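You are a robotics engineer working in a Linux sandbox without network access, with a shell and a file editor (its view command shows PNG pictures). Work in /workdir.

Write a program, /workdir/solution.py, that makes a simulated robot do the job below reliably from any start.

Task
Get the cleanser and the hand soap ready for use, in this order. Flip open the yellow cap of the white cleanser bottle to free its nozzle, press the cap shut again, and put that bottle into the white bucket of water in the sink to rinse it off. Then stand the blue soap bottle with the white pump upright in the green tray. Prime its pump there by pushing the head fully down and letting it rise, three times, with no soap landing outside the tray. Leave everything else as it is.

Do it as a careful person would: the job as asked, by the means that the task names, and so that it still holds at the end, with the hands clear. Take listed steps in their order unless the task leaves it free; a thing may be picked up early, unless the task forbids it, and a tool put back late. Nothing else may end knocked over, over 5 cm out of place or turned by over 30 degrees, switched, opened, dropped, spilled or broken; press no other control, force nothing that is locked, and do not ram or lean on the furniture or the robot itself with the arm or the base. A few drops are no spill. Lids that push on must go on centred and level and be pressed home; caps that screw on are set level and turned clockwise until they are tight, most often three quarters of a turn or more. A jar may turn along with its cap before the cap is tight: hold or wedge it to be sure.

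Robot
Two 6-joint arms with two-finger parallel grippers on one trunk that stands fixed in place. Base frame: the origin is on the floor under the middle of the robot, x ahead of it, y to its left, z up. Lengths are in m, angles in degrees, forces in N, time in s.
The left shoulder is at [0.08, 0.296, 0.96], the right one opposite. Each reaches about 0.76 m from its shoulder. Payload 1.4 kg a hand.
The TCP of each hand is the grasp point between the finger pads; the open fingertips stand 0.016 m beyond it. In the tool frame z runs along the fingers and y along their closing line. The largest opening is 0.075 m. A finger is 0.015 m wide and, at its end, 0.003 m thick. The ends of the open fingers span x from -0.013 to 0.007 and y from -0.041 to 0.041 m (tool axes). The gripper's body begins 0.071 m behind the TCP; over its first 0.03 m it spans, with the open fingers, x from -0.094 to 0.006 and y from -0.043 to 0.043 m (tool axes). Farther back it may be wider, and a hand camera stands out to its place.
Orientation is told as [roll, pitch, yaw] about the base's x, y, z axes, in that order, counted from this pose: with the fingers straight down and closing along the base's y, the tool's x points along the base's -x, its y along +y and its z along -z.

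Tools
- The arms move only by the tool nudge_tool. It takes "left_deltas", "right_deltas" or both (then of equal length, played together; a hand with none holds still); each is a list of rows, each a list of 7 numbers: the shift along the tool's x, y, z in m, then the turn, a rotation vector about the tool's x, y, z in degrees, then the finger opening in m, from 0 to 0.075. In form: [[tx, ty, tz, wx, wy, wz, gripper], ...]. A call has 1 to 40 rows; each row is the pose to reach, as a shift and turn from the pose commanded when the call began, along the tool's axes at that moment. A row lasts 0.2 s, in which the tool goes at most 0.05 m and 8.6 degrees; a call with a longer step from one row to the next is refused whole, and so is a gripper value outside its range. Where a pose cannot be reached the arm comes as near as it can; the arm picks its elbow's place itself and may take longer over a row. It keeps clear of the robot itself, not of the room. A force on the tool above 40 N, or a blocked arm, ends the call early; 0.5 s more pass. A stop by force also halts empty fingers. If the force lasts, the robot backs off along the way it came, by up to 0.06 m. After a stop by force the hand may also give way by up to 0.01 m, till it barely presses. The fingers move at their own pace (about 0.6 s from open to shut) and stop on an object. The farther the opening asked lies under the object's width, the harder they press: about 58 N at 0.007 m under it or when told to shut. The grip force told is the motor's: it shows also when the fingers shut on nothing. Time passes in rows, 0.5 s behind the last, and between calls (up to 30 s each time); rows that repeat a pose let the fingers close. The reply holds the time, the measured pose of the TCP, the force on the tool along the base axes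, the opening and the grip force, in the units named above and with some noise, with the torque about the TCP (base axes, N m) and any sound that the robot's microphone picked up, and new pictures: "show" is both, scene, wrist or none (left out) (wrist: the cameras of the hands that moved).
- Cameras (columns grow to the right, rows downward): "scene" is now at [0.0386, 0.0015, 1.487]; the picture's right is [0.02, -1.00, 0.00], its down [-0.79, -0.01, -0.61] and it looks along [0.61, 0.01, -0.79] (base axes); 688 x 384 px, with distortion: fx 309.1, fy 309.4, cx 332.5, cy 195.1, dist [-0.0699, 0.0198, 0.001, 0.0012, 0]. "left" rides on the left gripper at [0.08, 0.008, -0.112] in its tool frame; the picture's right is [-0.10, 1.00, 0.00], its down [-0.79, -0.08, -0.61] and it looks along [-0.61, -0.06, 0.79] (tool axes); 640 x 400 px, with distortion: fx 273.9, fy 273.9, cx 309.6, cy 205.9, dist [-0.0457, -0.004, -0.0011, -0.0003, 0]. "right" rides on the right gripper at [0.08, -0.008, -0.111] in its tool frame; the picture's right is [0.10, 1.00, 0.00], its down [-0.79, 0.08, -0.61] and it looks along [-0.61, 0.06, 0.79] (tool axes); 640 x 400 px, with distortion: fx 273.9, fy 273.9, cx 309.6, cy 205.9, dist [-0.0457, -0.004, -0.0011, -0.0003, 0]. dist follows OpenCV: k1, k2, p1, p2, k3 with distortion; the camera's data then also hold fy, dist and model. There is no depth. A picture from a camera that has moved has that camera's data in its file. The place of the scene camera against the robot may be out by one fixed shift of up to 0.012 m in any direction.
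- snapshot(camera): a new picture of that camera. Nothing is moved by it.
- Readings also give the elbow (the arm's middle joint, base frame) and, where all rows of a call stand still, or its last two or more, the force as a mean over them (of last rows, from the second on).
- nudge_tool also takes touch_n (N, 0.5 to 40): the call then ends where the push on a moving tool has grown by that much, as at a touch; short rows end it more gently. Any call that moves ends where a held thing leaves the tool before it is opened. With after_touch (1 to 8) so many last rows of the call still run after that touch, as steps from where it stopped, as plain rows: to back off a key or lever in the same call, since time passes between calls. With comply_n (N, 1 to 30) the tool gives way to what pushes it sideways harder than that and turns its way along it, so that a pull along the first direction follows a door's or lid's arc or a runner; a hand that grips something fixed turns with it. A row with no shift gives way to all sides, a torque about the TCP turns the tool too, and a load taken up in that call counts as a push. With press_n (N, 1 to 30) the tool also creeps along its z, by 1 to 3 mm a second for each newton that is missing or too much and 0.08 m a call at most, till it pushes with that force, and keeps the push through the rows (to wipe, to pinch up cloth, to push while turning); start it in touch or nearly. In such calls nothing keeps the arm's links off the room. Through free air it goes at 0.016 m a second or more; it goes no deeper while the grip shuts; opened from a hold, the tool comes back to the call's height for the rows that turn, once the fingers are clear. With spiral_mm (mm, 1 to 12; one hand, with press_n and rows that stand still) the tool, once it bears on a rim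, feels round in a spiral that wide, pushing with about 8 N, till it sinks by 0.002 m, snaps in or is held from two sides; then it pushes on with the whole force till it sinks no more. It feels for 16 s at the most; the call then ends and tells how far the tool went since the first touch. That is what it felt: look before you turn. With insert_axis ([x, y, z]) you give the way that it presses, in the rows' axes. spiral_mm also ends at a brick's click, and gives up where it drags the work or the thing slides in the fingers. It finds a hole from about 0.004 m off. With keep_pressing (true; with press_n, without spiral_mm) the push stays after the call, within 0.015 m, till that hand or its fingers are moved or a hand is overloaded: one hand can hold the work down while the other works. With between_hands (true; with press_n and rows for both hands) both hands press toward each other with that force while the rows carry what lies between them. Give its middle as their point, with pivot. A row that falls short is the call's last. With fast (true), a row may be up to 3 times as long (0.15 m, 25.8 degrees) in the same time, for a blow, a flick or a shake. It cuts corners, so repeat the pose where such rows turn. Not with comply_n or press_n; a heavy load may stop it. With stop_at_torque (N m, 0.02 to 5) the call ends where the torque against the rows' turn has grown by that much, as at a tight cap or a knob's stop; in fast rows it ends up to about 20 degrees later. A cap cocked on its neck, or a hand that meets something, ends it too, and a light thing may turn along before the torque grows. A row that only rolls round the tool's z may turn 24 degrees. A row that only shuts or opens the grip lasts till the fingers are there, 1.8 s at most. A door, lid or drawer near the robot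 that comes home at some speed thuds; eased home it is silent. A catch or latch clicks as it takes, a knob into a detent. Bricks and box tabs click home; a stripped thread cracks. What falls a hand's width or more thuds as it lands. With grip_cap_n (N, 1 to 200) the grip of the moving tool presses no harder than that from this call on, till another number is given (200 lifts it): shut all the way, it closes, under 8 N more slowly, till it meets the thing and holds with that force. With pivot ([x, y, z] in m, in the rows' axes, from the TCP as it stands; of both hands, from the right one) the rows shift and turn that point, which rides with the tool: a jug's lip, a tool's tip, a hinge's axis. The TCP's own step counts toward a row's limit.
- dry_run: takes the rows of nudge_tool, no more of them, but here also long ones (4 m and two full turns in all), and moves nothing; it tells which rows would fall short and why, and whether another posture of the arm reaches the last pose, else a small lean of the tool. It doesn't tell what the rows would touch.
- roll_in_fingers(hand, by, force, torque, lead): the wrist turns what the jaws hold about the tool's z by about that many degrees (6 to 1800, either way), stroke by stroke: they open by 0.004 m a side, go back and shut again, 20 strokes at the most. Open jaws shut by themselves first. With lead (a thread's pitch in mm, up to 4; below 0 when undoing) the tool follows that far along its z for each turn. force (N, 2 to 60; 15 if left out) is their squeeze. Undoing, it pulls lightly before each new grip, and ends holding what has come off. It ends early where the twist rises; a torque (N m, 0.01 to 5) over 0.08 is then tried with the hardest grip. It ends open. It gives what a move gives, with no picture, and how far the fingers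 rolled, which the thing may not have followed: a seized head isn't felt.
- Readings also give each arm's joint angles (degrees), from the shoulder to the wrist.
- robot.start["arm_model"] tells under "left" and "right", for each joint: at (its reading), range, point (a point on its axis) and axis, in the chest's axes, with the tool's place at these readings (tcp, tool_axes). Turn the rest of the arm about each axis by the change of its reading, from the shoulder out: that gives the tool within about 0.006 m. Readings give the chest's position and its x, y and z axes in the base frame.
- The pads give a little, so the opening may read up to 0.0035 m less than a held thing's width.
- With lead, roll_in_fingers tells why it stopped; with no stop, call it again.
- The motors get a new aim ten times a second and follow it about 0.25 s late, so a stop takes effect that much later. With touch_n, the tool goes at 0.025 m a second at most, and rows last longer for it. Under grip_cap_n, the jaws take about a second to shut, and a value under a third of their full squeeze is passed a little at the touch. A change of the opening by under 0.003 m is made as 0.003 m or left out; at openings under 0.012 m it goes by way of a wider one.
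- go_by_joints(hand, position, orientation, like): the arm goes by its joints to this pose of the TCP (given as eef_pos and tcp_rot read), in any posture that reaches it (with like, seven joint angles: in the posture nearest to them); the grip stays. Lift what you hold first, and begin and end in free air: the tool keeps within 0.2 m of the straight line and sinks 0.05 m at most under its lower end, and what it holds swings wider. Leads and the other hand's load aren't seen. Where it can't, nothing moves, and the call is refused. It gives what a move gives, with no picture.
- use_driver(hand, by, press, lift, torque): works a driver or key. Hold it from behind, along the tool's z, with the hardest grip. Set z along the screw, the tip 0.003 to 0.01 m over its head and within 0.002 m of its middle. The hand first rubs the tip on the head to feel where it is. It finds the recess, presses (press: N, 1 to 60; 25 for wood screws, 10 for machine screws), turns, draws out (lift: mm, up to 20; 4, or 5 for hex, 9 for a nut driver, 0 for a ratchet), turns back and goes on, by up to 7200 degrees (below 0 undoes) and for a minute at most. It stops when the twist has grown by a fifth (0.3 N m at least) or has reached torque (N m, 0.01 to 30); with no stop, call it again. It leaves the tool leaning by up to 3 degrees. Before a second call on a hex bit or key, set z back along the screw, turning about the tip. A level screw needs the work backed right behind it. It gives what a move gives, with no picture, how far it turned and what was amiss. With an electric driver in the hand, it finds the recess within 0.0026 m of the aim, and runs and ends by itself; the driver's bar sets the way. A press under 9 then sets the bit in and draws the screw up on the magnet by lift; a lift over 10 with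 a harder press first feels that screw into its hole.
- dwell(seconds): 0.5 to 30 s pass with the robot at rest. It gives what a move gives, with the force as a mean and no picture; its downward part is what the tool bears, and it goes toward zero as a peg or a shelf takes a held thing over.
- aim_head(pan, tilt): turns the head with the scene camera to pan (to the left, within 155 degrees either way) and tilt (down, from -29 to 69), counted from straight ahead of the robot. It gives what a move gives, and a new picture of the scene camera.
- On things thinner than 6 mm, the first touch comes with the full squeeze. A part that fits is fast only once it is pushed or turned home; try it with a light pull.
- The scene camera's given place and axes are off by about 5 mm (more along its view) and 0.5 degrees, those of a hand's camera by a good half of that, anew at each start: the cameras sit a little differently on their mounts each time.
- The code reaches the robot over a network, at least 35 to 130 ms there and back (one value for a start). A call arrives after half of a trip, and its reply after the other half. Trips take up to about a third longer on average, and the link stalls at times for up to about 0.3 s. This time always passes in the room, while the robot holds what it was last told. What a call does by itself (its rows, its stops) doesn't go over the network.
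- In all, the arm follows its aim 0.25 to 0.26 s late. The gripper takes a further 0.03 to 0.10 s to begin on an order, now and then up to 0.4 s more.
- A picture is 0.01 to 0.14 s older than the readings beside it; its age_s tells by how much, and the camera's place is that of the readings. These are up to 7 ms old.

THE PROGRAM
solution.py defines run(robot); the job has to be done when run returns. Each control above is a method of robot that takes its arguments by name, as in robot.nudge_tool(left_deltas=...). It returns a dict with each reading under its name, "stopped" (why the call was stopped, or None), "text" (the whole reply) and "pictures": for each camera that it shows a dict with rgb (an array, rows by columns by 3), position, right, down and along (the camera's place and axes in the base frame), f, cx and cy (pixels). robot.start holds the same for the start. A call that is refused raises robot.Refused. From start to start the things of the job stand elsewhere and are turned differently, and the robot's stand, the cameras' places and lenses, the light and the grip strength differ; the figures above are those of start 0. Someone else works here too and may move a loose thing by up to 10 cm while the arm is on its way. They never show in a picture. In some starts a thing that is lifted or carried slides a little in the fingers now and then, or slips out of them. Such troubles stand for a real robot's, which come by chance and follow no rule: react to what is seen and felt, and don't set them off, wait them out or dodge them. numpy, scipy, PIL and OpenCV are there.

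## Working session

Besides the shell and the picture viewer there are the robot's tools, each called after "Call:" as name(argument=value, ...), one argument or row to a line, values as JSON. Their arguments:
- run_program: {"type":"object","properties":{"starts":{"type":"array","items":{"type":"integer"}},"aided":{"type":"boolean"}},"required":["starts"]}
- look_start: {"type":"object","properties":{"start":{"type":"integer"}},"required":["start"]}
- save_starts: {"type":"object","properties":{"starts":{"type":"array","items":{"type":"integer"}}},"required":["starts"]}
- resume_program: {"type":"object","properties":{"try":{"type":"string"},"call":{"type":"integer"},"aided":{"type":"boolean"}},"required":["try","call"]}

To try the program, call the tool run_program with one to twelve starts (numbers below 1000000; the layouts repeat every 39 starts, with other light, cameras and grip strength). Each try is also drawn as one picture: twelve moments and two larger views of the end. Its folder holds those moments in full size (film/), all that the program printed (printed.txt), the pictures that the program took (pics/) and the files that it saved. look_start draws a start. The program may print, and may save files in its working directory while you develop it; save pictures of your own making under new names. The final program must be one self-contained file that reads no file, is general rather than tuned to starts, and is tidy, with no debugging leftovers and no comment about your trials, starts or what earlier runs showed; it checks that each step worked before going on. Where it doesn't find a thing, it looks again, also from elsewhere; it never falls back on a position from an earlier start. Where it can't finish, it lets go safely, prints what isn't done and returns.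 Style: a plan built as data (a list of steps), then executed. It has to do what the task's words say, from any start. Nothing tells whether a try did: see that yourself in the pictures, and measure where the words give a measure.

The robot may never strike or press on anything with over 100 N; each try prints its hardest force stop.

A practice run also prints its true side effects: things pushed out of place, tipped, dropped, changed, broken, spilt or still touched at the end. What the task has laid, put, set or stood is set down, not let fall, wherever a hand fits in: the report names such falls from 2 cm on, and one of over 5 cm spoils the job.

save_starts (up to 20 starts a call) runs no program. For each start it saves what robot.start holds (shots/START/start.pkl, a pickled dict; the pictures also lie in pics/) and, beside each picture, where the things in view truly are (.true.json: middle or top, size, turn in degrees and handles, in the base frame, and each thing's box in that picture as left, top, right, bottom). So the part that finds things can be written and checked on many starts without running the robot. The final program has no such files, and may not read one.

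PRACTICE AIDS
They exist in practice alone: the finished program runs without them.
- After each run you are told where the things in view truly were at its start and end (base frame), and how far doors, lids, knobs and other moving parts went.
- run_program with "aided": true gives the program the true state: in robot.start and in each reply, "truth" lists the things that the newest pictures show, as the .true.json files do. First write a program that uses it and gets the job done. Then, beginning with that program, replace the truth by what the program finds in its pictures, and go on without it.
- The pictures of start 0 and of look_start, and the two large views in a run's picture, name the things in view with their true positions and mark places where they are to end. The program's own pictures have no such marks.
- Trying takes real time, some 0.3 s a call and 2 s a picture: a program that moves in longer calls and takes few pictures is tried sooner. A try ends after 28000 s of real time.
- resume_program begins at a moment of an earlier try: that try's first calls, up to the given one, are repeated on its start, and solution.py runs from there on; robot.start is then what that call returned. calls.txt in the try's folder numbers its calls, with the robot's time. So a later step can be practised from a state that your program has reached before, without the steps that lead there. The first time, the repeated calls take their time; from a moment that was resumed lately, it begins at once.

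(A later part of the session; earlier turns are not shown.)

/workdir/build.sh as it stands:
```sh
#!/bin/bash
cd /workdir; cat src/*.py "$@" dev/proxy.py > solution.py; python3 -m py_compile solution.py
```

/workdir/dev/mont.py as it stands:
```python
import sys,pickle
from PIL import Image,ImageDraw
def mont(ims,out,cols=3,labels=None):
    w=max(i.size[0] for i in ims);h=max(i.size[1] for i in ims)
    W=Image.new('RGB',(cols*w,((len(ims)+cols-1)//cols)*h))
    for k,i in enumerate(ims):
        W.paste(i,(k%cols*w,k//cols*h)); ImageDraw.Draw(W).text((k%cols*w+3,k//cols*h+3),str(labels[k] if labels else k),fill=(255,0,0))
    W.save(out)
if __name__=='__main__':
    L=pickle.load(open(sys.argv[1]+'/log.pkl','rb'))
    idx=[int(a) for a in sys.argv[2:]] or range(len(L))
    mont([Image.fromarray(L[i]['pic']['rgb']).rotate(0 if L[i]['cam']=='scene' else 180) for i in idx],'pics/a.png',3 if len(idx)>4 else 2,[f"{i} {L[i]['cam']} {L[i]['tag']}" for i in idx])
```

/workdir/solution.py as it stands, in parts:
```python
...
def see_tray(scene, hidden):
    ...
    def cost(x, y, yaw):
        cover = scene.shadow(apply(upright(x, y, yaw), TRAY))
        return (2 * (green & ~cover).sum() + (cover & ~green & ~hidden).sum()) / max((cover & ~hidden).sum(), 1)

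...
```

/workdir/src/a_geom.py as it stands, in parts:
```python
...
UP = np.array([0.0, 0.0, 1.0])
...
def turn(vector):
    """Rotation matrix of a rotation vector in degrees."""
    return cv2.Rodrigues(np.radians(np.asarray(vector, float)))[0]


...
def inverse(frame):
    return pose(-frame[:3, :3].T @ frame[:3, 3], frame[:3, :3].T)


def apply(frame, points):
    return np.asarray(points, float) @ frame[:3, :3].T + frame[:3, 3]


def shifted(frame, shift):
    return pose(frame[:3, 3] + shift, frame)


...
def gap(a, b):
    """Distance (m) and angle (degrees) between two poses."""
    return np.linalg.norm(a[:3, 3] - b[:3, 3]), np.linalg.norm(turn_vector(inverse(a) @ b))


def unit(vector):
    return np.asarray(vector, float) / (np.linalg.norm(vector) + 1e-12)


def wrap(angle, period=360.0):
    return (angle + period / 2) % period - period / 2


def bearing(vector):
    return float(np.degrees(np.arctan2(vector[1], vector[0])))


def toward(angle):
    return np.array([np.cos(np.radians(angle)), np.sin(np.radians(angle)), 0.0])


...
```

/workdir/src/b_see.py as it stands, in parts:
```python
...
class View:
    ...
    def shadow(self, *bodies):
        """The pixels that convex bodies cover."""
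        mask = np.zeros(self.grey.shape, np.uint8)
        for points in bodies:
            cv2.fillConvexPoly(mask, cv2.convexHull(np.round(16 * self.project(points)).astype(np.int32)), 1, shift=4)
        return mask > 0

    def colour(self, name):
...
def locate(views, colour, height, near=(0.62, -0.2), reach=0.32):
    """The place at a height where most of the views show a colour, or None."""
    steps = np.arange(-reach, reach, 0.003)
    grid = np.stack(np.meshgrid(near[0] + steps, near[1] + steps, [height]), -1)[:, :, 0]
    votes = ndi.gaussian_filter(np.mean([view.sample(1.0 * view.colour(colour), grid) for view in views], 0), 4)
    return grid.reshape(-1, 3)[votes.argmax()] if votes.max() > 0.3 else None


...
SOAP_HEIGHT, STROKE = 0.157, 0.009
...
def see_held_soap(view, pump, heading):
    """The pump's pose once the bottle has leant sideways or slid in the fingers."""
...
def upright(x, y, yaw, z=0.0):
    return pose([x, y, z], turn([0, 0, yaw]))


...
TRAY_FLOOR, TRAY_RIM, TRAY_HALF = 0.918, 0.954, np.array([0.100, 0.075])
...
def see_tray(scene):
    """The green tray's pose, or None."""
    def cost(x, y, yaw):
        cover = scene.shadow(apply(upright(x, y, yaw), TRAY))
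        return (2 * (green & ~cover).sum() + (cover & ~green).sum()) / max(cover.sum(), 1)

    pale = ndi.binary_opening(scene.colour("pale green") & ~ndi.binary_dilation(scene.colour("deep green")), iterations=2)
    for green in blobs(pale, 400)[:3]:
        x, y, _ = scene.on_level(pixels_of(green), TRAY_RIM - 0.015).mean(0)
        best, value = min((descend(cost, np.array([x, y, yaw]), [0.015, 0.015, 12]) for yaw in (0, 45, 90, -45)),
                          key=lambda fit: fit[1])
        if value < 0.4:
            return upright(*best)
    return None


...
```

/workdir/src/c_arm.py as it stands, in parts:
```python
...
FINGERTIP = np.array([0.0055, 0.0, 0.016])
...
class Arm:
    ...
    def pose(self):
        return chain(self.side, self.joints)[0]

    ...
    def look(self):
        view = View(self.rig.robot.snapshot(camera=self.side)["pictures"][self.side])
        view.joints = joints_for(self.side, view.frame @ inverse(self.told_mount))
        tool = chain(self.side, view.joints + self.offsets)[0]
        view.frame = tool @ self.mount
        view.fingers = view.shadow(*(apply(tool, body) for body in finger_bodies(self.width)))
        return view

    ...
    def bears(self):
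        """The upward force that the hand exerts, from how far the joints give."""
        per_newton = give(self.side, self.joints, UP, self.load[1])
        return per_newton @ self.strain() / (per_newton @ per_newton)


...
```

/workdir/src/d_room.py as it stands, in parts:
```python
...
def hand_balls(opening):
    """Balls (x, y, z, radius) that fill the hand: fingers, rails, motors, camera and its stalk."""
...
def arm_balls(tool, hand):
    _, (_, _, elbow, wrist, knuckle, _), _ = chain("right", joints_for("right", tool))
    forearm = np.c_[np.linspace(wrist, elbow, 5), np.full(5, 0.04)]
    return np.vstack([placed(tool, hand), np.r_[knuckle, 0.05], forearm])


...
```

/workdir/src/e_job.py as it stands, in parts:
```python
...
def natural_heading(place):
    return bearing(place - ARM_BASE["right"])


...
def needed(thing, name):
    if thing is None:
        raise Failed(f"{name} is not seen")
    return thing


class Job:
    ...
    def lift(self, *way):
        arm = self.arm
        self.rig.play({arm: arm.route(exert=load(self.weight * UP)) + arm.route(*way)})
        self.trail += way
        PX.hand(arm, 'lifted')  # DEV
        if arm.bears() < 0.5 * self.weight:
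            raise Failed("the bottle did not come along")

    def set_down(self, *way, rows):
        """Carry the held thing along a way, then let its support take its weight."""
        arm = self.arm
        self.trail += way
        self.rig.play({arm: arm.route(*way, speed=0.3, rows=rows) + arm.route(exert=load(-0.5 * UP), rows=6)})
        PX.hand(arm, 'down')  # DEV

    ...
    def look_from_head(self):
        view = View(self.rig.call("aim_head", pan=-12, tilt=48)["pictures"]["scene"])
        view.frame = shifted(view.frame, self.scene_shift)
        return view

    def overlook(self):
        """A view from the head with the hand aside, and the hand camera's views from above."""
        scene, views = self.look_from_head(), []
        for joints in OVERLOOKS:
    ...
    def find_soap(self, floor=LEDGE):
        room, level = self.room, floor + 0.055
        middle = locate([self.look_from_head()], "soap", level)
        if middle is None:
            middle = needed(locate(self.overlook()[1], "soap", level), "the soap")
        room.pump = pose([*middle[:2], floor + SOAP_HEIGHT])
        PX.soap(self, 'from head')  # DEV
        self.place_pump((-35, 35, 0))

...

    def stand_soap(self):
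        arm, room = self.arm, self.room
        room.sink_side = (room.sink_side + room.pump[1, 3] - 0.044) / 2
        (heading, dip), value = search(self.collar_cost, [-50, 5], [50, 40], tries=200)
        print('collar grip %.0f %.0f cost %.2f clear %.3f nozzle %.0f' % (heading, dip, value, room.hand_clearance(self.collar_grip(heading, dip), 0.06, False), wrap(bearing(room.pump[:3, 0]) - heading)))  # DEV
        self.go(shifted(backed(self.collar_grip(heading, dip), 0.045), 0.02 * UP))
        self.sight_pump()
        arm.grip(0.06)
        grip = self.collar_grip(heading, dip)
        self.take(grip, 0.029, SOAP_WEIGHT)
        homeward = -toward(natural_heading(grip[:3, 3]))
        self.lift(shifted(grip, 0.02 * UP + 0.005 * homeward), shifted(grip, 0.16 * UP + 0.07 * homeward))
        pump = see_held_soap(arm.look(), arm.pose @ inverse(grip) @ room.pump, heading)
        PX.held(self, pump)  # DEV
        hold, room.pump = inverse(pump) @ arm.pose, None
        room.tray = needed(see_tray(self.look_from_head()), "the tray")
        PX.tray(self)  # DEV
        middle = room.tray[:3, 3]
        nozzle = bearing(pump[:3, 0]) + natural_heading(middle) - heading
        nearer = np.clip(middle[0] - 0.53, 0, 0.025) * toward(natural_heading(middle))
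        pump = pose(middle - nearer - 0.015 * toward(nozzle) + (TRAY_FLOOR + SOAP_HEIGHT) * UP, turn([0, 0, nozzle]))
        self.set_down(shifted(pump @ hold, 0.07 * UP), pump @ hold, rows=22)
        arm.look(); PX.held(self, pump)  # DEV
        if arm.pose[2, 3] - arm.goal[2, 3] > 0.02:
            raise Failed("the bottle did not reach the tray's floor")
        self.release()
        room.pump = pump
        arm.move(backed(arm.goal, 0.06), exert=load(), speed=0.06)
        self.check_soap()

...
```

```bash
cd /workdir && python3 - <<'E'
p='src/b_see.py'; s=open(p).read()
s=s.replace("(2 * (green & ~cover).sum() + (cover & ~green).sum()) / max(cover.sum(), 1)","(2 * (green & ~cover).sum() + (cover & ~green & ~hidden).sum()) / max((cover & ~hidden).sum(), 1)")
s=s.replace('''    pale = ndi.binary_opening(''','''    hidden = scene.hidden | ndi.binary_dilation(scene.colour("soap"), iterations=3)
    pale = ndi.binary_opening(''')
s=s.replace('.fingers','.hidden')
s=s.replace('''        self.joints, self.hidden = None, np.zeros(grey.shape, bool)
''','''        self.joints, self.hidden = None, np.zeros(grey.shape, bool)   # the arm's posture, and what it covers
''')
open(p,'w').write(s)
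p='src/c_arm.py'; s=open(p).read(); s=s.replace('view.fingers','view.hidden'); open(p,'w').write(s)
p='dev/all.py'; s=open(p).read(); s=s.replace('.fingers','.hidden'); s+='''
class PX: match=[]
'''; open(p,'w').write(s)
p='src/e_job.py'; s=open(p).read()
s=s.replace('''        view.frame = shifted(view.frame, self.scene_shift)
        return view
''','''        view.frame = shifted(view.frame, self.scene_shift)
        balls = arm_balls(self.arm.pose, hand_balls(self.arm.opening))
        corners = balls[:, None, :3] + balls[:, None, 3:] * np.array(list(product((-1, 1), repeat=3)))
        view.hidden = view.shadow(*corners, corners[-5:].reshape(-1, 3))
        return view
''')
a=s.index('        pump = see_held_soap('); b=s.index('        arm.look(); PX.held(self, pump)')
s=s[:a]+'''        hold, nozzle = inverse(room.pump) @ grip, bearing(room.pump[:3, 0]) - heading
        room.pump = None
        self.lift(shifted(self.place_in_tray(nozzle) @ hold, 0.07 * UP))
        room.tray = needed(see_tray(self.look_from_head()), "the tray")
        PX.tray(self)  # DEV
        heading = bearing(arm.pose[:3, 2])
        held = see_held_soap(arm.look(), arm.pose @ inverse(hold), heading)
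        PX.held(self, held)  # DEV
        pump = self.place_in_tray(bearing(held[:3, 0]) - heading)
        put = pump @ inverse(held) @ arm.pose
        self.set_down(shifted(put, 0.06 * UP), put, rows=12)
'''+s[b:]
s=s.replace('''    def stand_soap(self):''','''    def place_in_tray(self, nozzle):
        """The pump's pose in the tray, for a nozzle that points so many degrees off the fingers."""
        middle = self.room.tray[:3, 3]
        heading = natural_heading(middle)
        spot = middle - np.clip(middle[0] - 0.53, 0, 0.025) * toward(heading) - 0.015 * toward(heading + nozzle)
        return upright(*spot[:2], heading + nozzle, TRAY_FLOOR + SOAP_HEIGHT)

    def stand_soap(self):''')
s=s.replace('''        middle = locate([self.look_from_head()], "soap", level)
''','''        scene = self.look_from_head()
        room.tray, middle = needed(see_tray(scene), "the tray"), locate([scene], "soap", level)
        PX.tray(self)  # DEV
''')
open(p,'w').write(s)
E
cat > src/f_plan.py <<'E'


# ---------------------------------------------------------------- the plan

# Each step: what it achieves, how it is done, and how things are found anew before it is tried again.
PLAN = [
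    ("find the cleanser, the bucket and the tray", Job.survey, None),
    ("flip the cleanser's cap open", Job.open_cap, Job.find_cleanser),
    ("press the cap shut", Job.shut_cap, partial(Job.find_cleanser, shut=False)),
    ("put the cleanser into the bucket", Job.rinse, Job.find_bucket),
    ("find the soap", Job.find_soap, None),
    ("stand the soap in the tray", Job.stand_soap, Job.find_soap),
    *((f"pump stroke {number} of 3", Job.prime, partial(Job.find_soap, floor=TRAY_FLOOR)) for number in (1, 2, 3)),
    ("take the hands clear", Job.clear_hands, None),
]
TRIES = 3
TRIES = 2  # DEV


def attempt(job, *actions):
    """Run the actions; tells what went wrong, or None."""
    try:
        for action in filter(None, actions):
            action(job)
    except (Failed, job.rig.robot.Refused) as trouble:
        return trouble
    return None


def run(robot):
    job = Job(robot)
    for index, (aim, action, find_anew) in enumerate(PLAN):
        for earlier_tries in range(TRIES):
            trouble = attempt(job, find_anew if earlier_tries else None, action)
            if trouble is None:
                break
            print(f"Could not {aim}: {trouble}")
            attempt(job, Job.let_go)
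        else:
            print("Not done: " + "; ".join(step[0] for step in PLAN[index:]))
            return
    print("All steps are done.")
E
cat > dev/proxy.py <<'E'

import pickle as _pk, traceback as _tb, sys as _sys, builtins as _bi, time as _tm
np.set_printoptions(precision=4,suppress=True,linewidth=200)
_dev=open('dev.txt','w')
def print(*a):
    _bi.print(*a,file=_dev,flush=True)
    if VERBOSE or str(a[0]).startswith(('Could','Not done','All steps','  !!','MOVED')): _bi.print(*a)
def _safe(f):
    def g(*a,**k):
        try: return f(*a,**k)
        except (KeyError,AttributeError): print('  ',f.__name__,a[0].n,*[x for x in a[1:] if isinstance(x,(str,float,int))],[float(m) for m in a[0].match]); a[0].match=[]
    return g
class Proxy:
    def __init__(s,robot):
        s._r=robot; s.start=robot.start; s.Refused=robot.Refused; s.log=[]; s.calls=[]; s.last=robot.start; s.T={}; s.n=0; s.tag=''; s.match=[]; s.D=np.zeros(3); s.job=None
        s.note(robot.start)
    def note(s,r):
        for t in r.get('truth') or []:
            o=s.T.get(t['name'],{})
            if 'centre' in o and 'centre' in t and t['name'] in('bucket','peg tray','cream cleanser','hand soap bottle') and np.linalg.norm(np.subtract(o['centre'],t['centre']))>.012 and abs(o['centre'][2]-t['centre'][2])<.004 and s.last['right_grasp_force']<5: print('MOVED',s.n,s.last['time_s'],t['name'],o['centre'],o['yaw'],t['centre'],t['yaw'])
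            s.T[t['name']]={**o,**t}
    def __getattr__(s,name):
        def f(**kw):
            r=getattr(s._r,name)(**kw); s.n+=1
            if 'time_s' in r:
                s.last={k:v for k,v in r.items() if k!='pictures'}; s.calls.append((s.n,name,kw,s.last))
                if r['stopped']: print('  !!',s.n,r['stopped'][:170])
                if r.get('heard'): print('  ~~',s.n,r['heard'])
            s.note(r)
            for c,p in (r.get('pictures') or {}).items(): s.log.append(dict(tag=f'{s.n} {s.tag}',n=s.n,cam=c,pic=p,truth=r.get('truth'),state={k:v for k,v in s.last.items() if k!='pictures'}))
            return r
        return f
    def m(s): r=[float(x) for x in s.match]; s.match=[]; return r
    @_safe
    def tell(s,*a):
        l=s.T['cream cleanser flip lid'];c=s.T['cream cleanser']
        print('  T',s.n,'lid',l['now'],c['centre'],c['yaw'],c['tilt'],*a)
    @_safe
    def survey(s,j):
        _pk.dump((j.arm.offsets,j.arm.mount,j.arm.told_mount,s.D,j.scene_shift),open('cal.pkl','wb'))
        r=j.room; c=np.array(s.T['cream cleanser flip lid']['centre'])+[0,0,.005]; s.D=D=r.cap[:3,3]-c
        e=lambda F,n,p:None if F is None else (((F[:2,3]-D[:2]-s.T[n]['centre'][:2])*1e3).round().tolist(),round(wrap(bearing(F[:3,0])-s.T[n]['yaw'],p),1))
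        print('off',j.arm.offsets.round(1),'mount',((j.arm.mount-j.arm.told_mount)[:3,3]*1e3).round(1),'D',(D*1e3).round(1),'tab',round(wrap(bearing(r.cap[:3,0])+90-s.T['cream cleanser']['yaw'])),'bucket',e(r.bucket,'bucket',360),'tray',e(r.tray,'peg tray',180),'front',round(r.sink_front-D[0],3))
        _pk.dump((j.arm.offsets,j.arm.mount,j.arm.told_mount,D,j.scene_shift),open('cal.pkl','wb'))
    def hand(s,a,*x): s.tell(*x,'at %s err %s F %.1f lag %.3f w %.4f'%(a.pose[:3,3].round(3),((a.pose-a.goal)[:3,3]*1e3).round(1),a.bears(),gap(a.command,a.read_pose)[0],a.width),s.T.get('bucket',{}).get('centre'))
    def ptrue(s): return np.array(s.T['hand soap pump']['handles'][0])+s.D
    @_safe
    def soap(s,j,*x):
        P=j.room.pump; b=s.T['hand soap bottle']; print('  S',s.n,*x,'err',((P[:3,3]-s.ptrue())*1e3).round(1),'nozzle',round(wrap(bearing(P[:3,0])-b['yaw']-199)),b['centre'],b['tilt'],s.m())
    @_safe
    def held(s,j,P):
        b=s.T['hand soap bottle']; ax=unit(s.ptrue()-s.D-b['centre'])
        print('  H',s.n,'err',((P[:3,3]-s.ptrue())*1e3).round(1),'axis true',np.degrees(ax[:2]).round(),'seen',np.degrees(P[:2,2]).round(),'nozzle',round(wrap(bearing(P[:3,0])-b['yaw']-199)),b['foot_top_z'],j.arm.width)
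    @_safe
    def tray(s,j): F=j.room.tray; t=s.T['peg tray']; print('  tray',s.n,((F[:2,3]-s.D[:2]-t['centre'][:2])*1e3).round(),round(wrap(bearing(F[:3,0])-t['yaw'],180)))
    def press(s,j,how,pushed,e0):
        a=j.arm; e=inverse(pose(j.room.pump[:3,3],turn([0,0,how[0]])))@a.pose
        print('  P',s.n,np.round(how),'seen',pushed,'true',s.T.get('hand soap pump',{}).get('now'),s.T.get('hand soap bottle',{}).get('tilt'),(apply(e0,FINGERTIP)*1e3).round(1),(apply(e,FINGERTIP)*1e3).round(1),'lag %.3f'%gap(a.command,a.read_pose)[0],s.m())
_run=run
VERBOSE='main' in globals()
def run(robot):
    global PX
    PX=Proxy(robot)
    try: globals().get('main',_run)(PX)
    except Exception: _tb.print_exc(file=_sys.stdout)
    finally:
        print('cpu',round(_tm.process_time()))
        _pk.dump(PX.log,open('log.pkl','wb')); _pk.dump(PX.calls,open('calls.pkl','wb'))
E
./build.sh; df -h /workdir | tail -1; du -sh runs
```

```text
/dev/vda        252G  2.3G   79G   3% /
551M	runs
```

Call:
run_program(
  starts=[3],
  aided=true,
)

```text
start 3: the program ran to its end; ended at 249 s after 152 calls; force stops 0; side effects: none; picture: runs/019_start3/film.png
truly, at the start (base frame, m): cream cleanser flip lid middle [0.542, -0.198, 1.038], turned to -0.0 degrees (shut 0.0, open 150.0); cream cleanser middle [0.542, -0.198, 0.931], turned 174.0 degrees; bucket middle [0.653, 0.079, 0.751], turned -84.0 degrees; hand soap bottle middle [0.643, -0.205, 0.894], turned 136.0 degrees; peg tray top [0.488, -0.373, 0.918], turned -4.0 degrees; hand soap pump middle [0.646, -0.206, 0.976], slid to -0.0 (shut 0.0, open 0.009); peg tray middle [0.488, -0.373, 0.934], turned -4.0 degrees; soil level dial middle [0.581, -0.554, 1.024], turned to 76.0 degrees (shut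 0.0, open 114.0); washer lid middle [0.267, -0.811, 0.911], turned to -0.0 degrees (shut 0.0, open 103.0); wash temperature dial middle [0.581, -0.662, 1.024], turned to 76.0 degrees (shut 0.0, open 114.0); outlet test button middle [0.663, 0.493, 1.168], slid to -0.0 (shut 0.0, open 0.002); outlet reset button middle [0.663, 0.493, 1.177], slid to -0.0 (shut 0.0, open 0.002); night light middle [0.664, 0.48, 1.216], turned 0.0 degrees; measuring cup middle [0.727, 0.412, 0.957], turned -63.0 degrees
truly, at the end (base frame, m): cream cleanser flip lid middle [0.683, 0.086, 0.836], turned to -0.0 degrees (shut 0.0, open 150.0); cream cleanser middle [0.684, 0.086, 0.729], turned -132.0 degrees; bucket middle [0.653, 0.079, 0.751], turned -84.0 degrees; hand soap bottle middle [0.466, -0.378, 0.984], turned 171.0 degrees; peg tray top [0.488, -0.373, 0.918], turned -4.0 degrees; hand soap pump middle [0.469, -0.378, 1.066], slid to -0.0 (shut 0.0, open 0.009); peg tray middle [0.488, -0.373, 0.934], turned -4.0 degrees; soil level dial middle [0.581, -0.554, 1.024], turned to 76.0 degrees (shut 0.0, open 114.0); wash temperature dial middle [0.581, -0.662, 1.024], turned to 76.0 degrees (shut 0.0, open 114.0); washer lid middle [0.267, -0.811, 0.911], turned to -0.0 degrees (shut 0.0, open 103.0)
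truly, parts that move: cream cleanser flip lid turns from 0 (shut) to 150 (open) degrees: -0 at the start, -0 to 147.6 on the way, -0 at the end; hand soap pump slides from 0 (shut) to 9 (open) mm: -0 at the start, -0 to 9 on the way, -0 at the end; soil level dial turns from 0 (shut) to 114 (open) degrees: 76 at the start, 76 to 76 on the way, 76 at the end; washer lid turns from 0 (shut) to 103 (open) degrees: -0 at the start, -0 to -0 on the way, -0 at the end; wash temperature dial turns from 0 (shut) to 114 (open) degrees: 76 at the start, 76 to 76 on the way, 76 at the end; outlet test button slides from 0 (shut) to 2 (open) mm: -0 at the start, -0 to -0 on the way, -0 at the end; outlet reset button slides from 0 (shut) to 2 (open) mm: -0 at the start, -0 to -0 on the way, -0 at the end; washer cycle dial turns from 0 (shut) to 225 (open) degrees: 0 at the start, 0 to 0 on the way, 0 at the end
Could not pump stroke 2 of 3: the soap's pump is not seen
All steps are done.
```

```bash
cd /workdir && cat build.sh && wc -l src/*.py dev/proxy.py && cat src/a_geom.py src/c_arm.py
```

```text
#!/bin/bash
cd /workdir; cat src/*.py "$@" dev/proxy.py > solution.py; python3 -m py_compile solution.py
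  142 src/a_geom.py
  461 src/b_see.py
  163 src/c_arm.py
  124 src/d_room.py
  476 src/e_job.py
   42 src/f_plan.py
   68 dev/proxy.py
 1476 total
from functools import cached_property, lru_cache, partial
from itertools import combinations, product

import cv2
import numpy as np
from scipy import ndimage as ndi
from scipy.optimize import least_squares, minimize
from scipy.spatial.transform import Rotation

UP = np.array([0.0, 0.0, 1.0])


class Failed(Exception):
    """A step could not be done."""


# ---------------------------------------------------------------- geometry

def turn(vector):
    """Rotation matrix of a rotation vector in degrees."""
    return cv2.Rodrigues(np.radians(np.asarray(vector, float)))[0]


def turn_vector(matrix):
    return Rotation.from_matrix(matrix[:3, :3]).as_rotvec(degrees=True)


def pose(position=(0, 0, 0), axes=np.eye(3)):
    result = np.eye(4)
    result[:3, :3], result[:3, 3] = axes[:3, :3], position
    return result


def inverse(frame):
    return pose(-frame[:3, :3].T @ frame[:3, 3], frame[:3, :3].T)


def apply(frame, points):
    return np.asarray(points, float) @ frame[:3, :3].T + frame[:3, 3]


def shifted(frame, shift):
    return pose(frame[:3, 3] + shift, frame)


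def turned(frame, vector, about):
    """The frame turned about a point, both given in the base's axes."""
    return pose(about, turn(vector)) @ pose(-np.asarray(about)) @ frame


def blend(a, b, share):
    swing = turn(share * turn_vector(inverse(a) @ b))
    return pose(a[:3, 3] + share * (b[:3, 3] - a[:3, 3]), a[:3, :3] @ swing)


def gap(a, b):
    """Distance (m) and angle (degrees) between two poses."""
    return np.linalg.norm(a[:3, 3] - b[:3, 3]), np.linalg.norm(turn_vector(inverse(a) @ b))


def unit(vector):
    return np.asarray(vector, float) / (np.linalg.norm(vector) + 1e-12)


def wrap(angle, period=360.0):
    return (angle + period / 2) % period - period / 2


def bearing(vector):
    return float(np.degrees(np.arctan2(vector[1], vector[0])))


def toward(angle):
    return np.array([np.cos(np.radians(angle)), np.sin(np.radians(angle)), 0.0])


def swing_between(a, b):
    """The shortest turn (rotation vector) that takes direction a to direction b."""
    across = np.cross(unit(a), unit(b))
    return unit(across) * np.degrees(np.arctan2(np.linalg.norm(across), unit(a) @ unit(b)))


# -------------------------------------------------------------- kinematics

FINGERS_DOWN = np.diag([-1.0, 1.0, -1.0])
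FINGERS_AHEAD = np.array([[0.0, 0, 1], [0, 1, 0], [-1, 0, 0]])
ARM_BASE = {"left": np.array([0.06, 0.30, 0.96]), "right": np.array([0.06, -0.30, 0.96])}
SHOULDER_OUT, UPPER_ARM, FOREARM, WRIST_LINK = 0.02, 0.264, 0.2522, 0.074
WRIST_TO_TCP = np.array([0.044, 0.0, 0.1662])
# Joints: swivel, upper arm's dip, elbow's bend, wrist's pitch, yaw and roll.
JOINT_LOW = np.array([-140.0, -178, 0, -88, -88, -118])
JOINT_HIGH = np.array([140.0, 28, 161, 88, 88, 118])
JOINT_STIFFNESS = np.array([80.0, 80, 80, 10, 10, 10])        # N m / rad
JOINT_FRICTION = np.array([0.25, 0.45, 0.45, 0.5, 0.4, 0.45])  # lag in degrees


def aimed(heading, dip, roll=0.0):
    """Tool axes with the fingers along a heading, dipped below the level, camera underneath."""
    return turn([0, 0, heading]) @ turn([0, dip, 0]) @ FINGERS_AHEAD @ turn([0, 0, roll])


def chain(side, joints):
    """The tool's pose, and a point on and the direction of each joint's axis."""
    links = ((UP, SHOULDER_OUT), ([0, 1, 0], UPPER_ARM), ([0, 1, 0], FOREARM),
             ([0, 1, 0], WRIST_LINK), (UP, 0.0), ([1, 0, 0], 0.0))
    place, axes, points, directions = ARM_BASE[side], np.eye(3), [], []
    for angle, (axis, length) in zip(joints, links):
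        points.append(place)
        directions.append(axes @ axis)
        axes = axes @ turn(np.multiply(axis, angle))
        place = place + axes[:, 0] * length
    axes = axes @ FINGERS_AHEAD
    return pose(place + axes @ WRIST_TO_TCP, axes), np.array(points), np.array(directions)


def joints_for(side, tool):
    """Joint angles of a tool pose; beyond the arm's reach the elbow's bend is negative."""
    wrist = apply(tool, -WRIST_TO_TCP) - ARM_BASE[side]
    swivel = bearing(wrist)
    m = turn([0, 0, -swivel]) @ tool[:3, :3] @ FINGERS_AHEAD.T
    dip, yaw = np.arctan2(-m[2, 0], m[0, 0]), np.arcsin(np.clip(m[1, 0], -1, 1))
    roll = np.arctan2(-m[1, 2], m[1, 1])
    out = np.hypot(*wrist[:2]) - SHOULDER_OUT - WRIST_LINK * np.cos(dip)
    down = -wrist[2] - WRIST_LINK * np.sin(dip)
    cosine = (out ** 2 + down ** 2 - UPPER_ARM ** 2 - FOREARM ** 2) / (2 * UPPER_ARM * FOREARM)
    bend = np.arccos(max(cosine, -1.0)) if cosine <= 1 else -np.arccosh(cosine)
    upper = np.arctan2(down, out) - np.arctan2(FOREARM * np.sin(bend), UPPER_ARM + FOREARM * np.cos(bend))
    return np.r_[swivel, np.degrees([upper, bend, dip - upper - bend, yaw, roll])]


def joint_margin(side, tool):
    """Degrees left to the nearest joint limit at a tool pose."""
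    joints = joints_for(side, tool)
    return min((joints - JOINT_LOW).min(), (JOINT_HIGH - joints).min())


def give(side, joints, force, at=(0, 0, 0), torque=(0, 0, 0)):
    """How far each soft joint yields while the hand exerts a force at a point of the tool."""
    tool, points, directions = chain(side, joints)
    moments = np.cross(apply(tool, at) - points, force) + torque
    return np.degrees((moments * directions).sum(1) / JOINT_STIFFNESS)


# ------------------------------------------------------------------ motion

OPEN = 0.075
FINGERTIP = np.array([0.0055, 0.0, 0.016])


def load(force=(0, 0, 0), at=(0, 0, 0), torque=(0, 0, 0)):
    """What a hand exerts: a force (base axes) at a point of the tool, and a torque."""
    return np.array([force, at, torque], float)


def finger_bodies(opening):
    """Corners of the two wedge-shaped fingers and of their rails."""
    y = opening / 2
    finger = np.array([*product((-0.009, 0.0055), (y, y + 0.003), [0.016]),
                       *product((-0.09, 0.006), (y, y + 0.034), [-0.055])])
    return finger, finger * [1, -1, 1], np.array(list(product((-0.09, 0.006), (-0.07, 0.07), (-0.053, -0.1))))


class Arm:
    """One arm. The command runs ahead of the goal by the joints' give and friction."""

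    def __init__(self, rig, side):
        self.rig, self.side = rig, side
        self.opening, self.offsets = OPEN, np.zeros(6)
        self.mount = self.told_mount = inverse(self.read_pose) @ camera_frame(rig.state["pictures"][side])
        self.rest()

    def reading(self, name):
        return np.array(self.rig.state[f"{self.side}_{name}"], float)

    @property
    def read_pose(self):
        axes = Rotation.from_euler("xyz", self.reading("tcp_rot"), degrees=True).as_matrix()
        return pose(self.reading("eef_pos"), axes @ FINGERS_DOWN)

    @property
    def joints(self):
        return joints_for(self.side, self.read_pose) + self.offsets

    @property
    def pose(self):
        return chain(self.side, self.joints)[0]

    @property
    def width(self):
        return float(self.reading("grip_width"))

    def rest(self):
        """Take the measured pose as goal and command."""
        self.goal, self.command = self.pose, self.read_pose
        self.load, self.bias, self.lag = load(), np.zeros(6), np.zeros(6)

    def route(self, *targets, exert=None, speed=0.12, by_joints=False, rows=1):
        """Commands that lead smoothly through the targets while the load changes to `exert`."""
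        knots = [self.goal, *(targets or [self.goal])]
        exert = self.load if exert is None else exert
        ends = [joints_for(self.side, knot) for knot in knots]
        lengths = [max(d, a * 0.004, 1e-6) for d, a in map(gap, knots, knots[1:])]
        marks = np.r_[0, np.cumsum(lengths)]
        travel = marks[-1] + 0.004 * np.linalg.norm(exert[0] - self.load[0])
        count = max(rows, int(np.ceil(travel / (0.2 * speed))))
        commands, before = [], ends[0]
        for share in (1 - np.cos(np.pi * np.arange(1, count + 1) / count)) / 2:
            leg = min(np.searchsorted(marks, share * marks[-1]), len(lengths)) - 1
            part = (share * marks[-1] - marks[leg]) / lengths[leg]
            if by_joints:
                joints = ends[leg] + part * (ends[leg + 1] - ends[leg])
            else:
                joints = joints_for(self.side, blend(knots[leg], knots[leg + 1], part))
            self.lag = np.clip(self.lag + 3 * (joints - before), -JOINT_FRICTION, JOINT_FRICTION)
            self.bias *= np.exp(-abs(joints - before).max() / 30)
            yielded = (1 - share) * give(self.side, joints, *self.load) + share * give(self.side, joints, *exert)
            aim = np.clip(joints - self.offsets + yielded + self.bias + self.lag, JOINT_LOW, JOINT_HIGH)
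            commands.append(chain(self.side, aim)[0])
            before = joints
        self.goal, self.load = knots[-1], exert
        return commands

    def move(self, *targets, **how):
        self.rig.play({self: self.route(*targets, **how)})

    def settle(self, within=0.0015, tries=4):
        """Correct the command until the hand has come to its goal."""
        for _ in range(tries):
            if gap(self.pose, self.goal)[0] < within:
                break
            miss = np.clip(joints_for(self.side, self.goal) - self.joints, -1, 1)
            self.bias += 0.7 * miss
            self.lag[(miss * self.lag < 0) & (abs(miss) > 0.15)] = 0
            self.move(rows=2)

    def grip(self, opening, force=200):
        self.opening = opening
        self.rig.play({self: [self.command] * 2}, grip_cap_n=force)
        return self.width

    def park(self, target):
        """Go to a pose in free air by the joints; the command is then known exactly."""
        angles = Rotation.from_matrix(target[:3, :3] @ FINGERS_DOWN).as_euler("xyz", degrees=True)
        self.rig.call("go_by_joints", hand=self.side, position=target[:3, 3].tolist(), orientation=angles.tolist())
        self.rest()
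        self.command = target

    def look(self):
        view = View(self.rig.robot.snapshot(camera=self.side)["pictures"][self.side])
        view.joints = joints_for(self.side, view.frame @ inverse(self.told_mount))
        tool = chain(self.side, view.joints + self.offsets)[0]
        view.frame = tool @ self.mount
        view.hidden = view.shadow(*(apply(tool, body) for body in finger_bodies(self.width)))
        return view

    def calibrate(self, views):
        """Learn from the hand camera's views how the hand truly stands, and correct those views."""
        self.offsets, self.mount, frames = fit_hand(self.side, views, self.told_mount)
        self.goal = chain(self.side, joints_for(self.side, self.command) + self.offsets - self.lag - self.bias)[0]
        for view, frame in zip(views, frames):
            view.frame = frame

    def strain(self):
        """Degrees by which each joint trails its command."""
        return joints_for(self.side, self.command) + self.offsets - self.joints

    def bears(self):
        """The upward force that the hand exerts, from how far the joints give."""
        per_newton = give(self.side, self.joints, UP, self.load[1])
        return per_newton @ self.strain() / (per_newton @ per_newton)


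class Rig:
    """The robot with its newest readings."""

    def __init__(self, robot):
        self.robot, self.state = robot, robot.start
        self.left, self.right = Arm(self, "left"), Arm(self, "right")

    def call(self, name, **arguments):
        self.state = getattr(self.robot, name)(**arguments)
        return self.state

    def play(self, routes, **options):
        """Run the commands of one or both arms."""
        count = max(map(len, routes.values()))
        routes = {arm: [arm.command] + r + r[-1:] * (count - len(r)) for arm, r in routes.items()}
        rows = {arm: [] for arm in routes}
        for k in range(count):
            steps = [gap(r[k], r[k + 1]) for r in routes.values()]
            parts = 1 + int(max(max(d / 0.048, a / 7.2) for d, a in steps))
            for arm, r in routes.items():
                rows[arm] += [blend(r[k], r[k + 1], (i + 1) / parts) for i in range(parts)]
        for first in range(0, max(map(len, rows.values())), 40):
            deltas = {}
            for arm, commands in rows.items():
                steps = [inverse(arm.command) @ c for c in commands[first:first + 40]]
                deltas[f"{arm.side}_deltas"] = [np.r_[s[:3, 3], turn_vector(s), arm.opening].tolist() for s in steps]
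            stopped = self.call("nudge_tool", **deltas, **options)["stopped"]
            for arm, commands in rows.items():
                arm.command = commands[first:first + 40][-1]
                if stopped:
                    arm.rest()
            if stopped:
                raise Failed(stopped)
```

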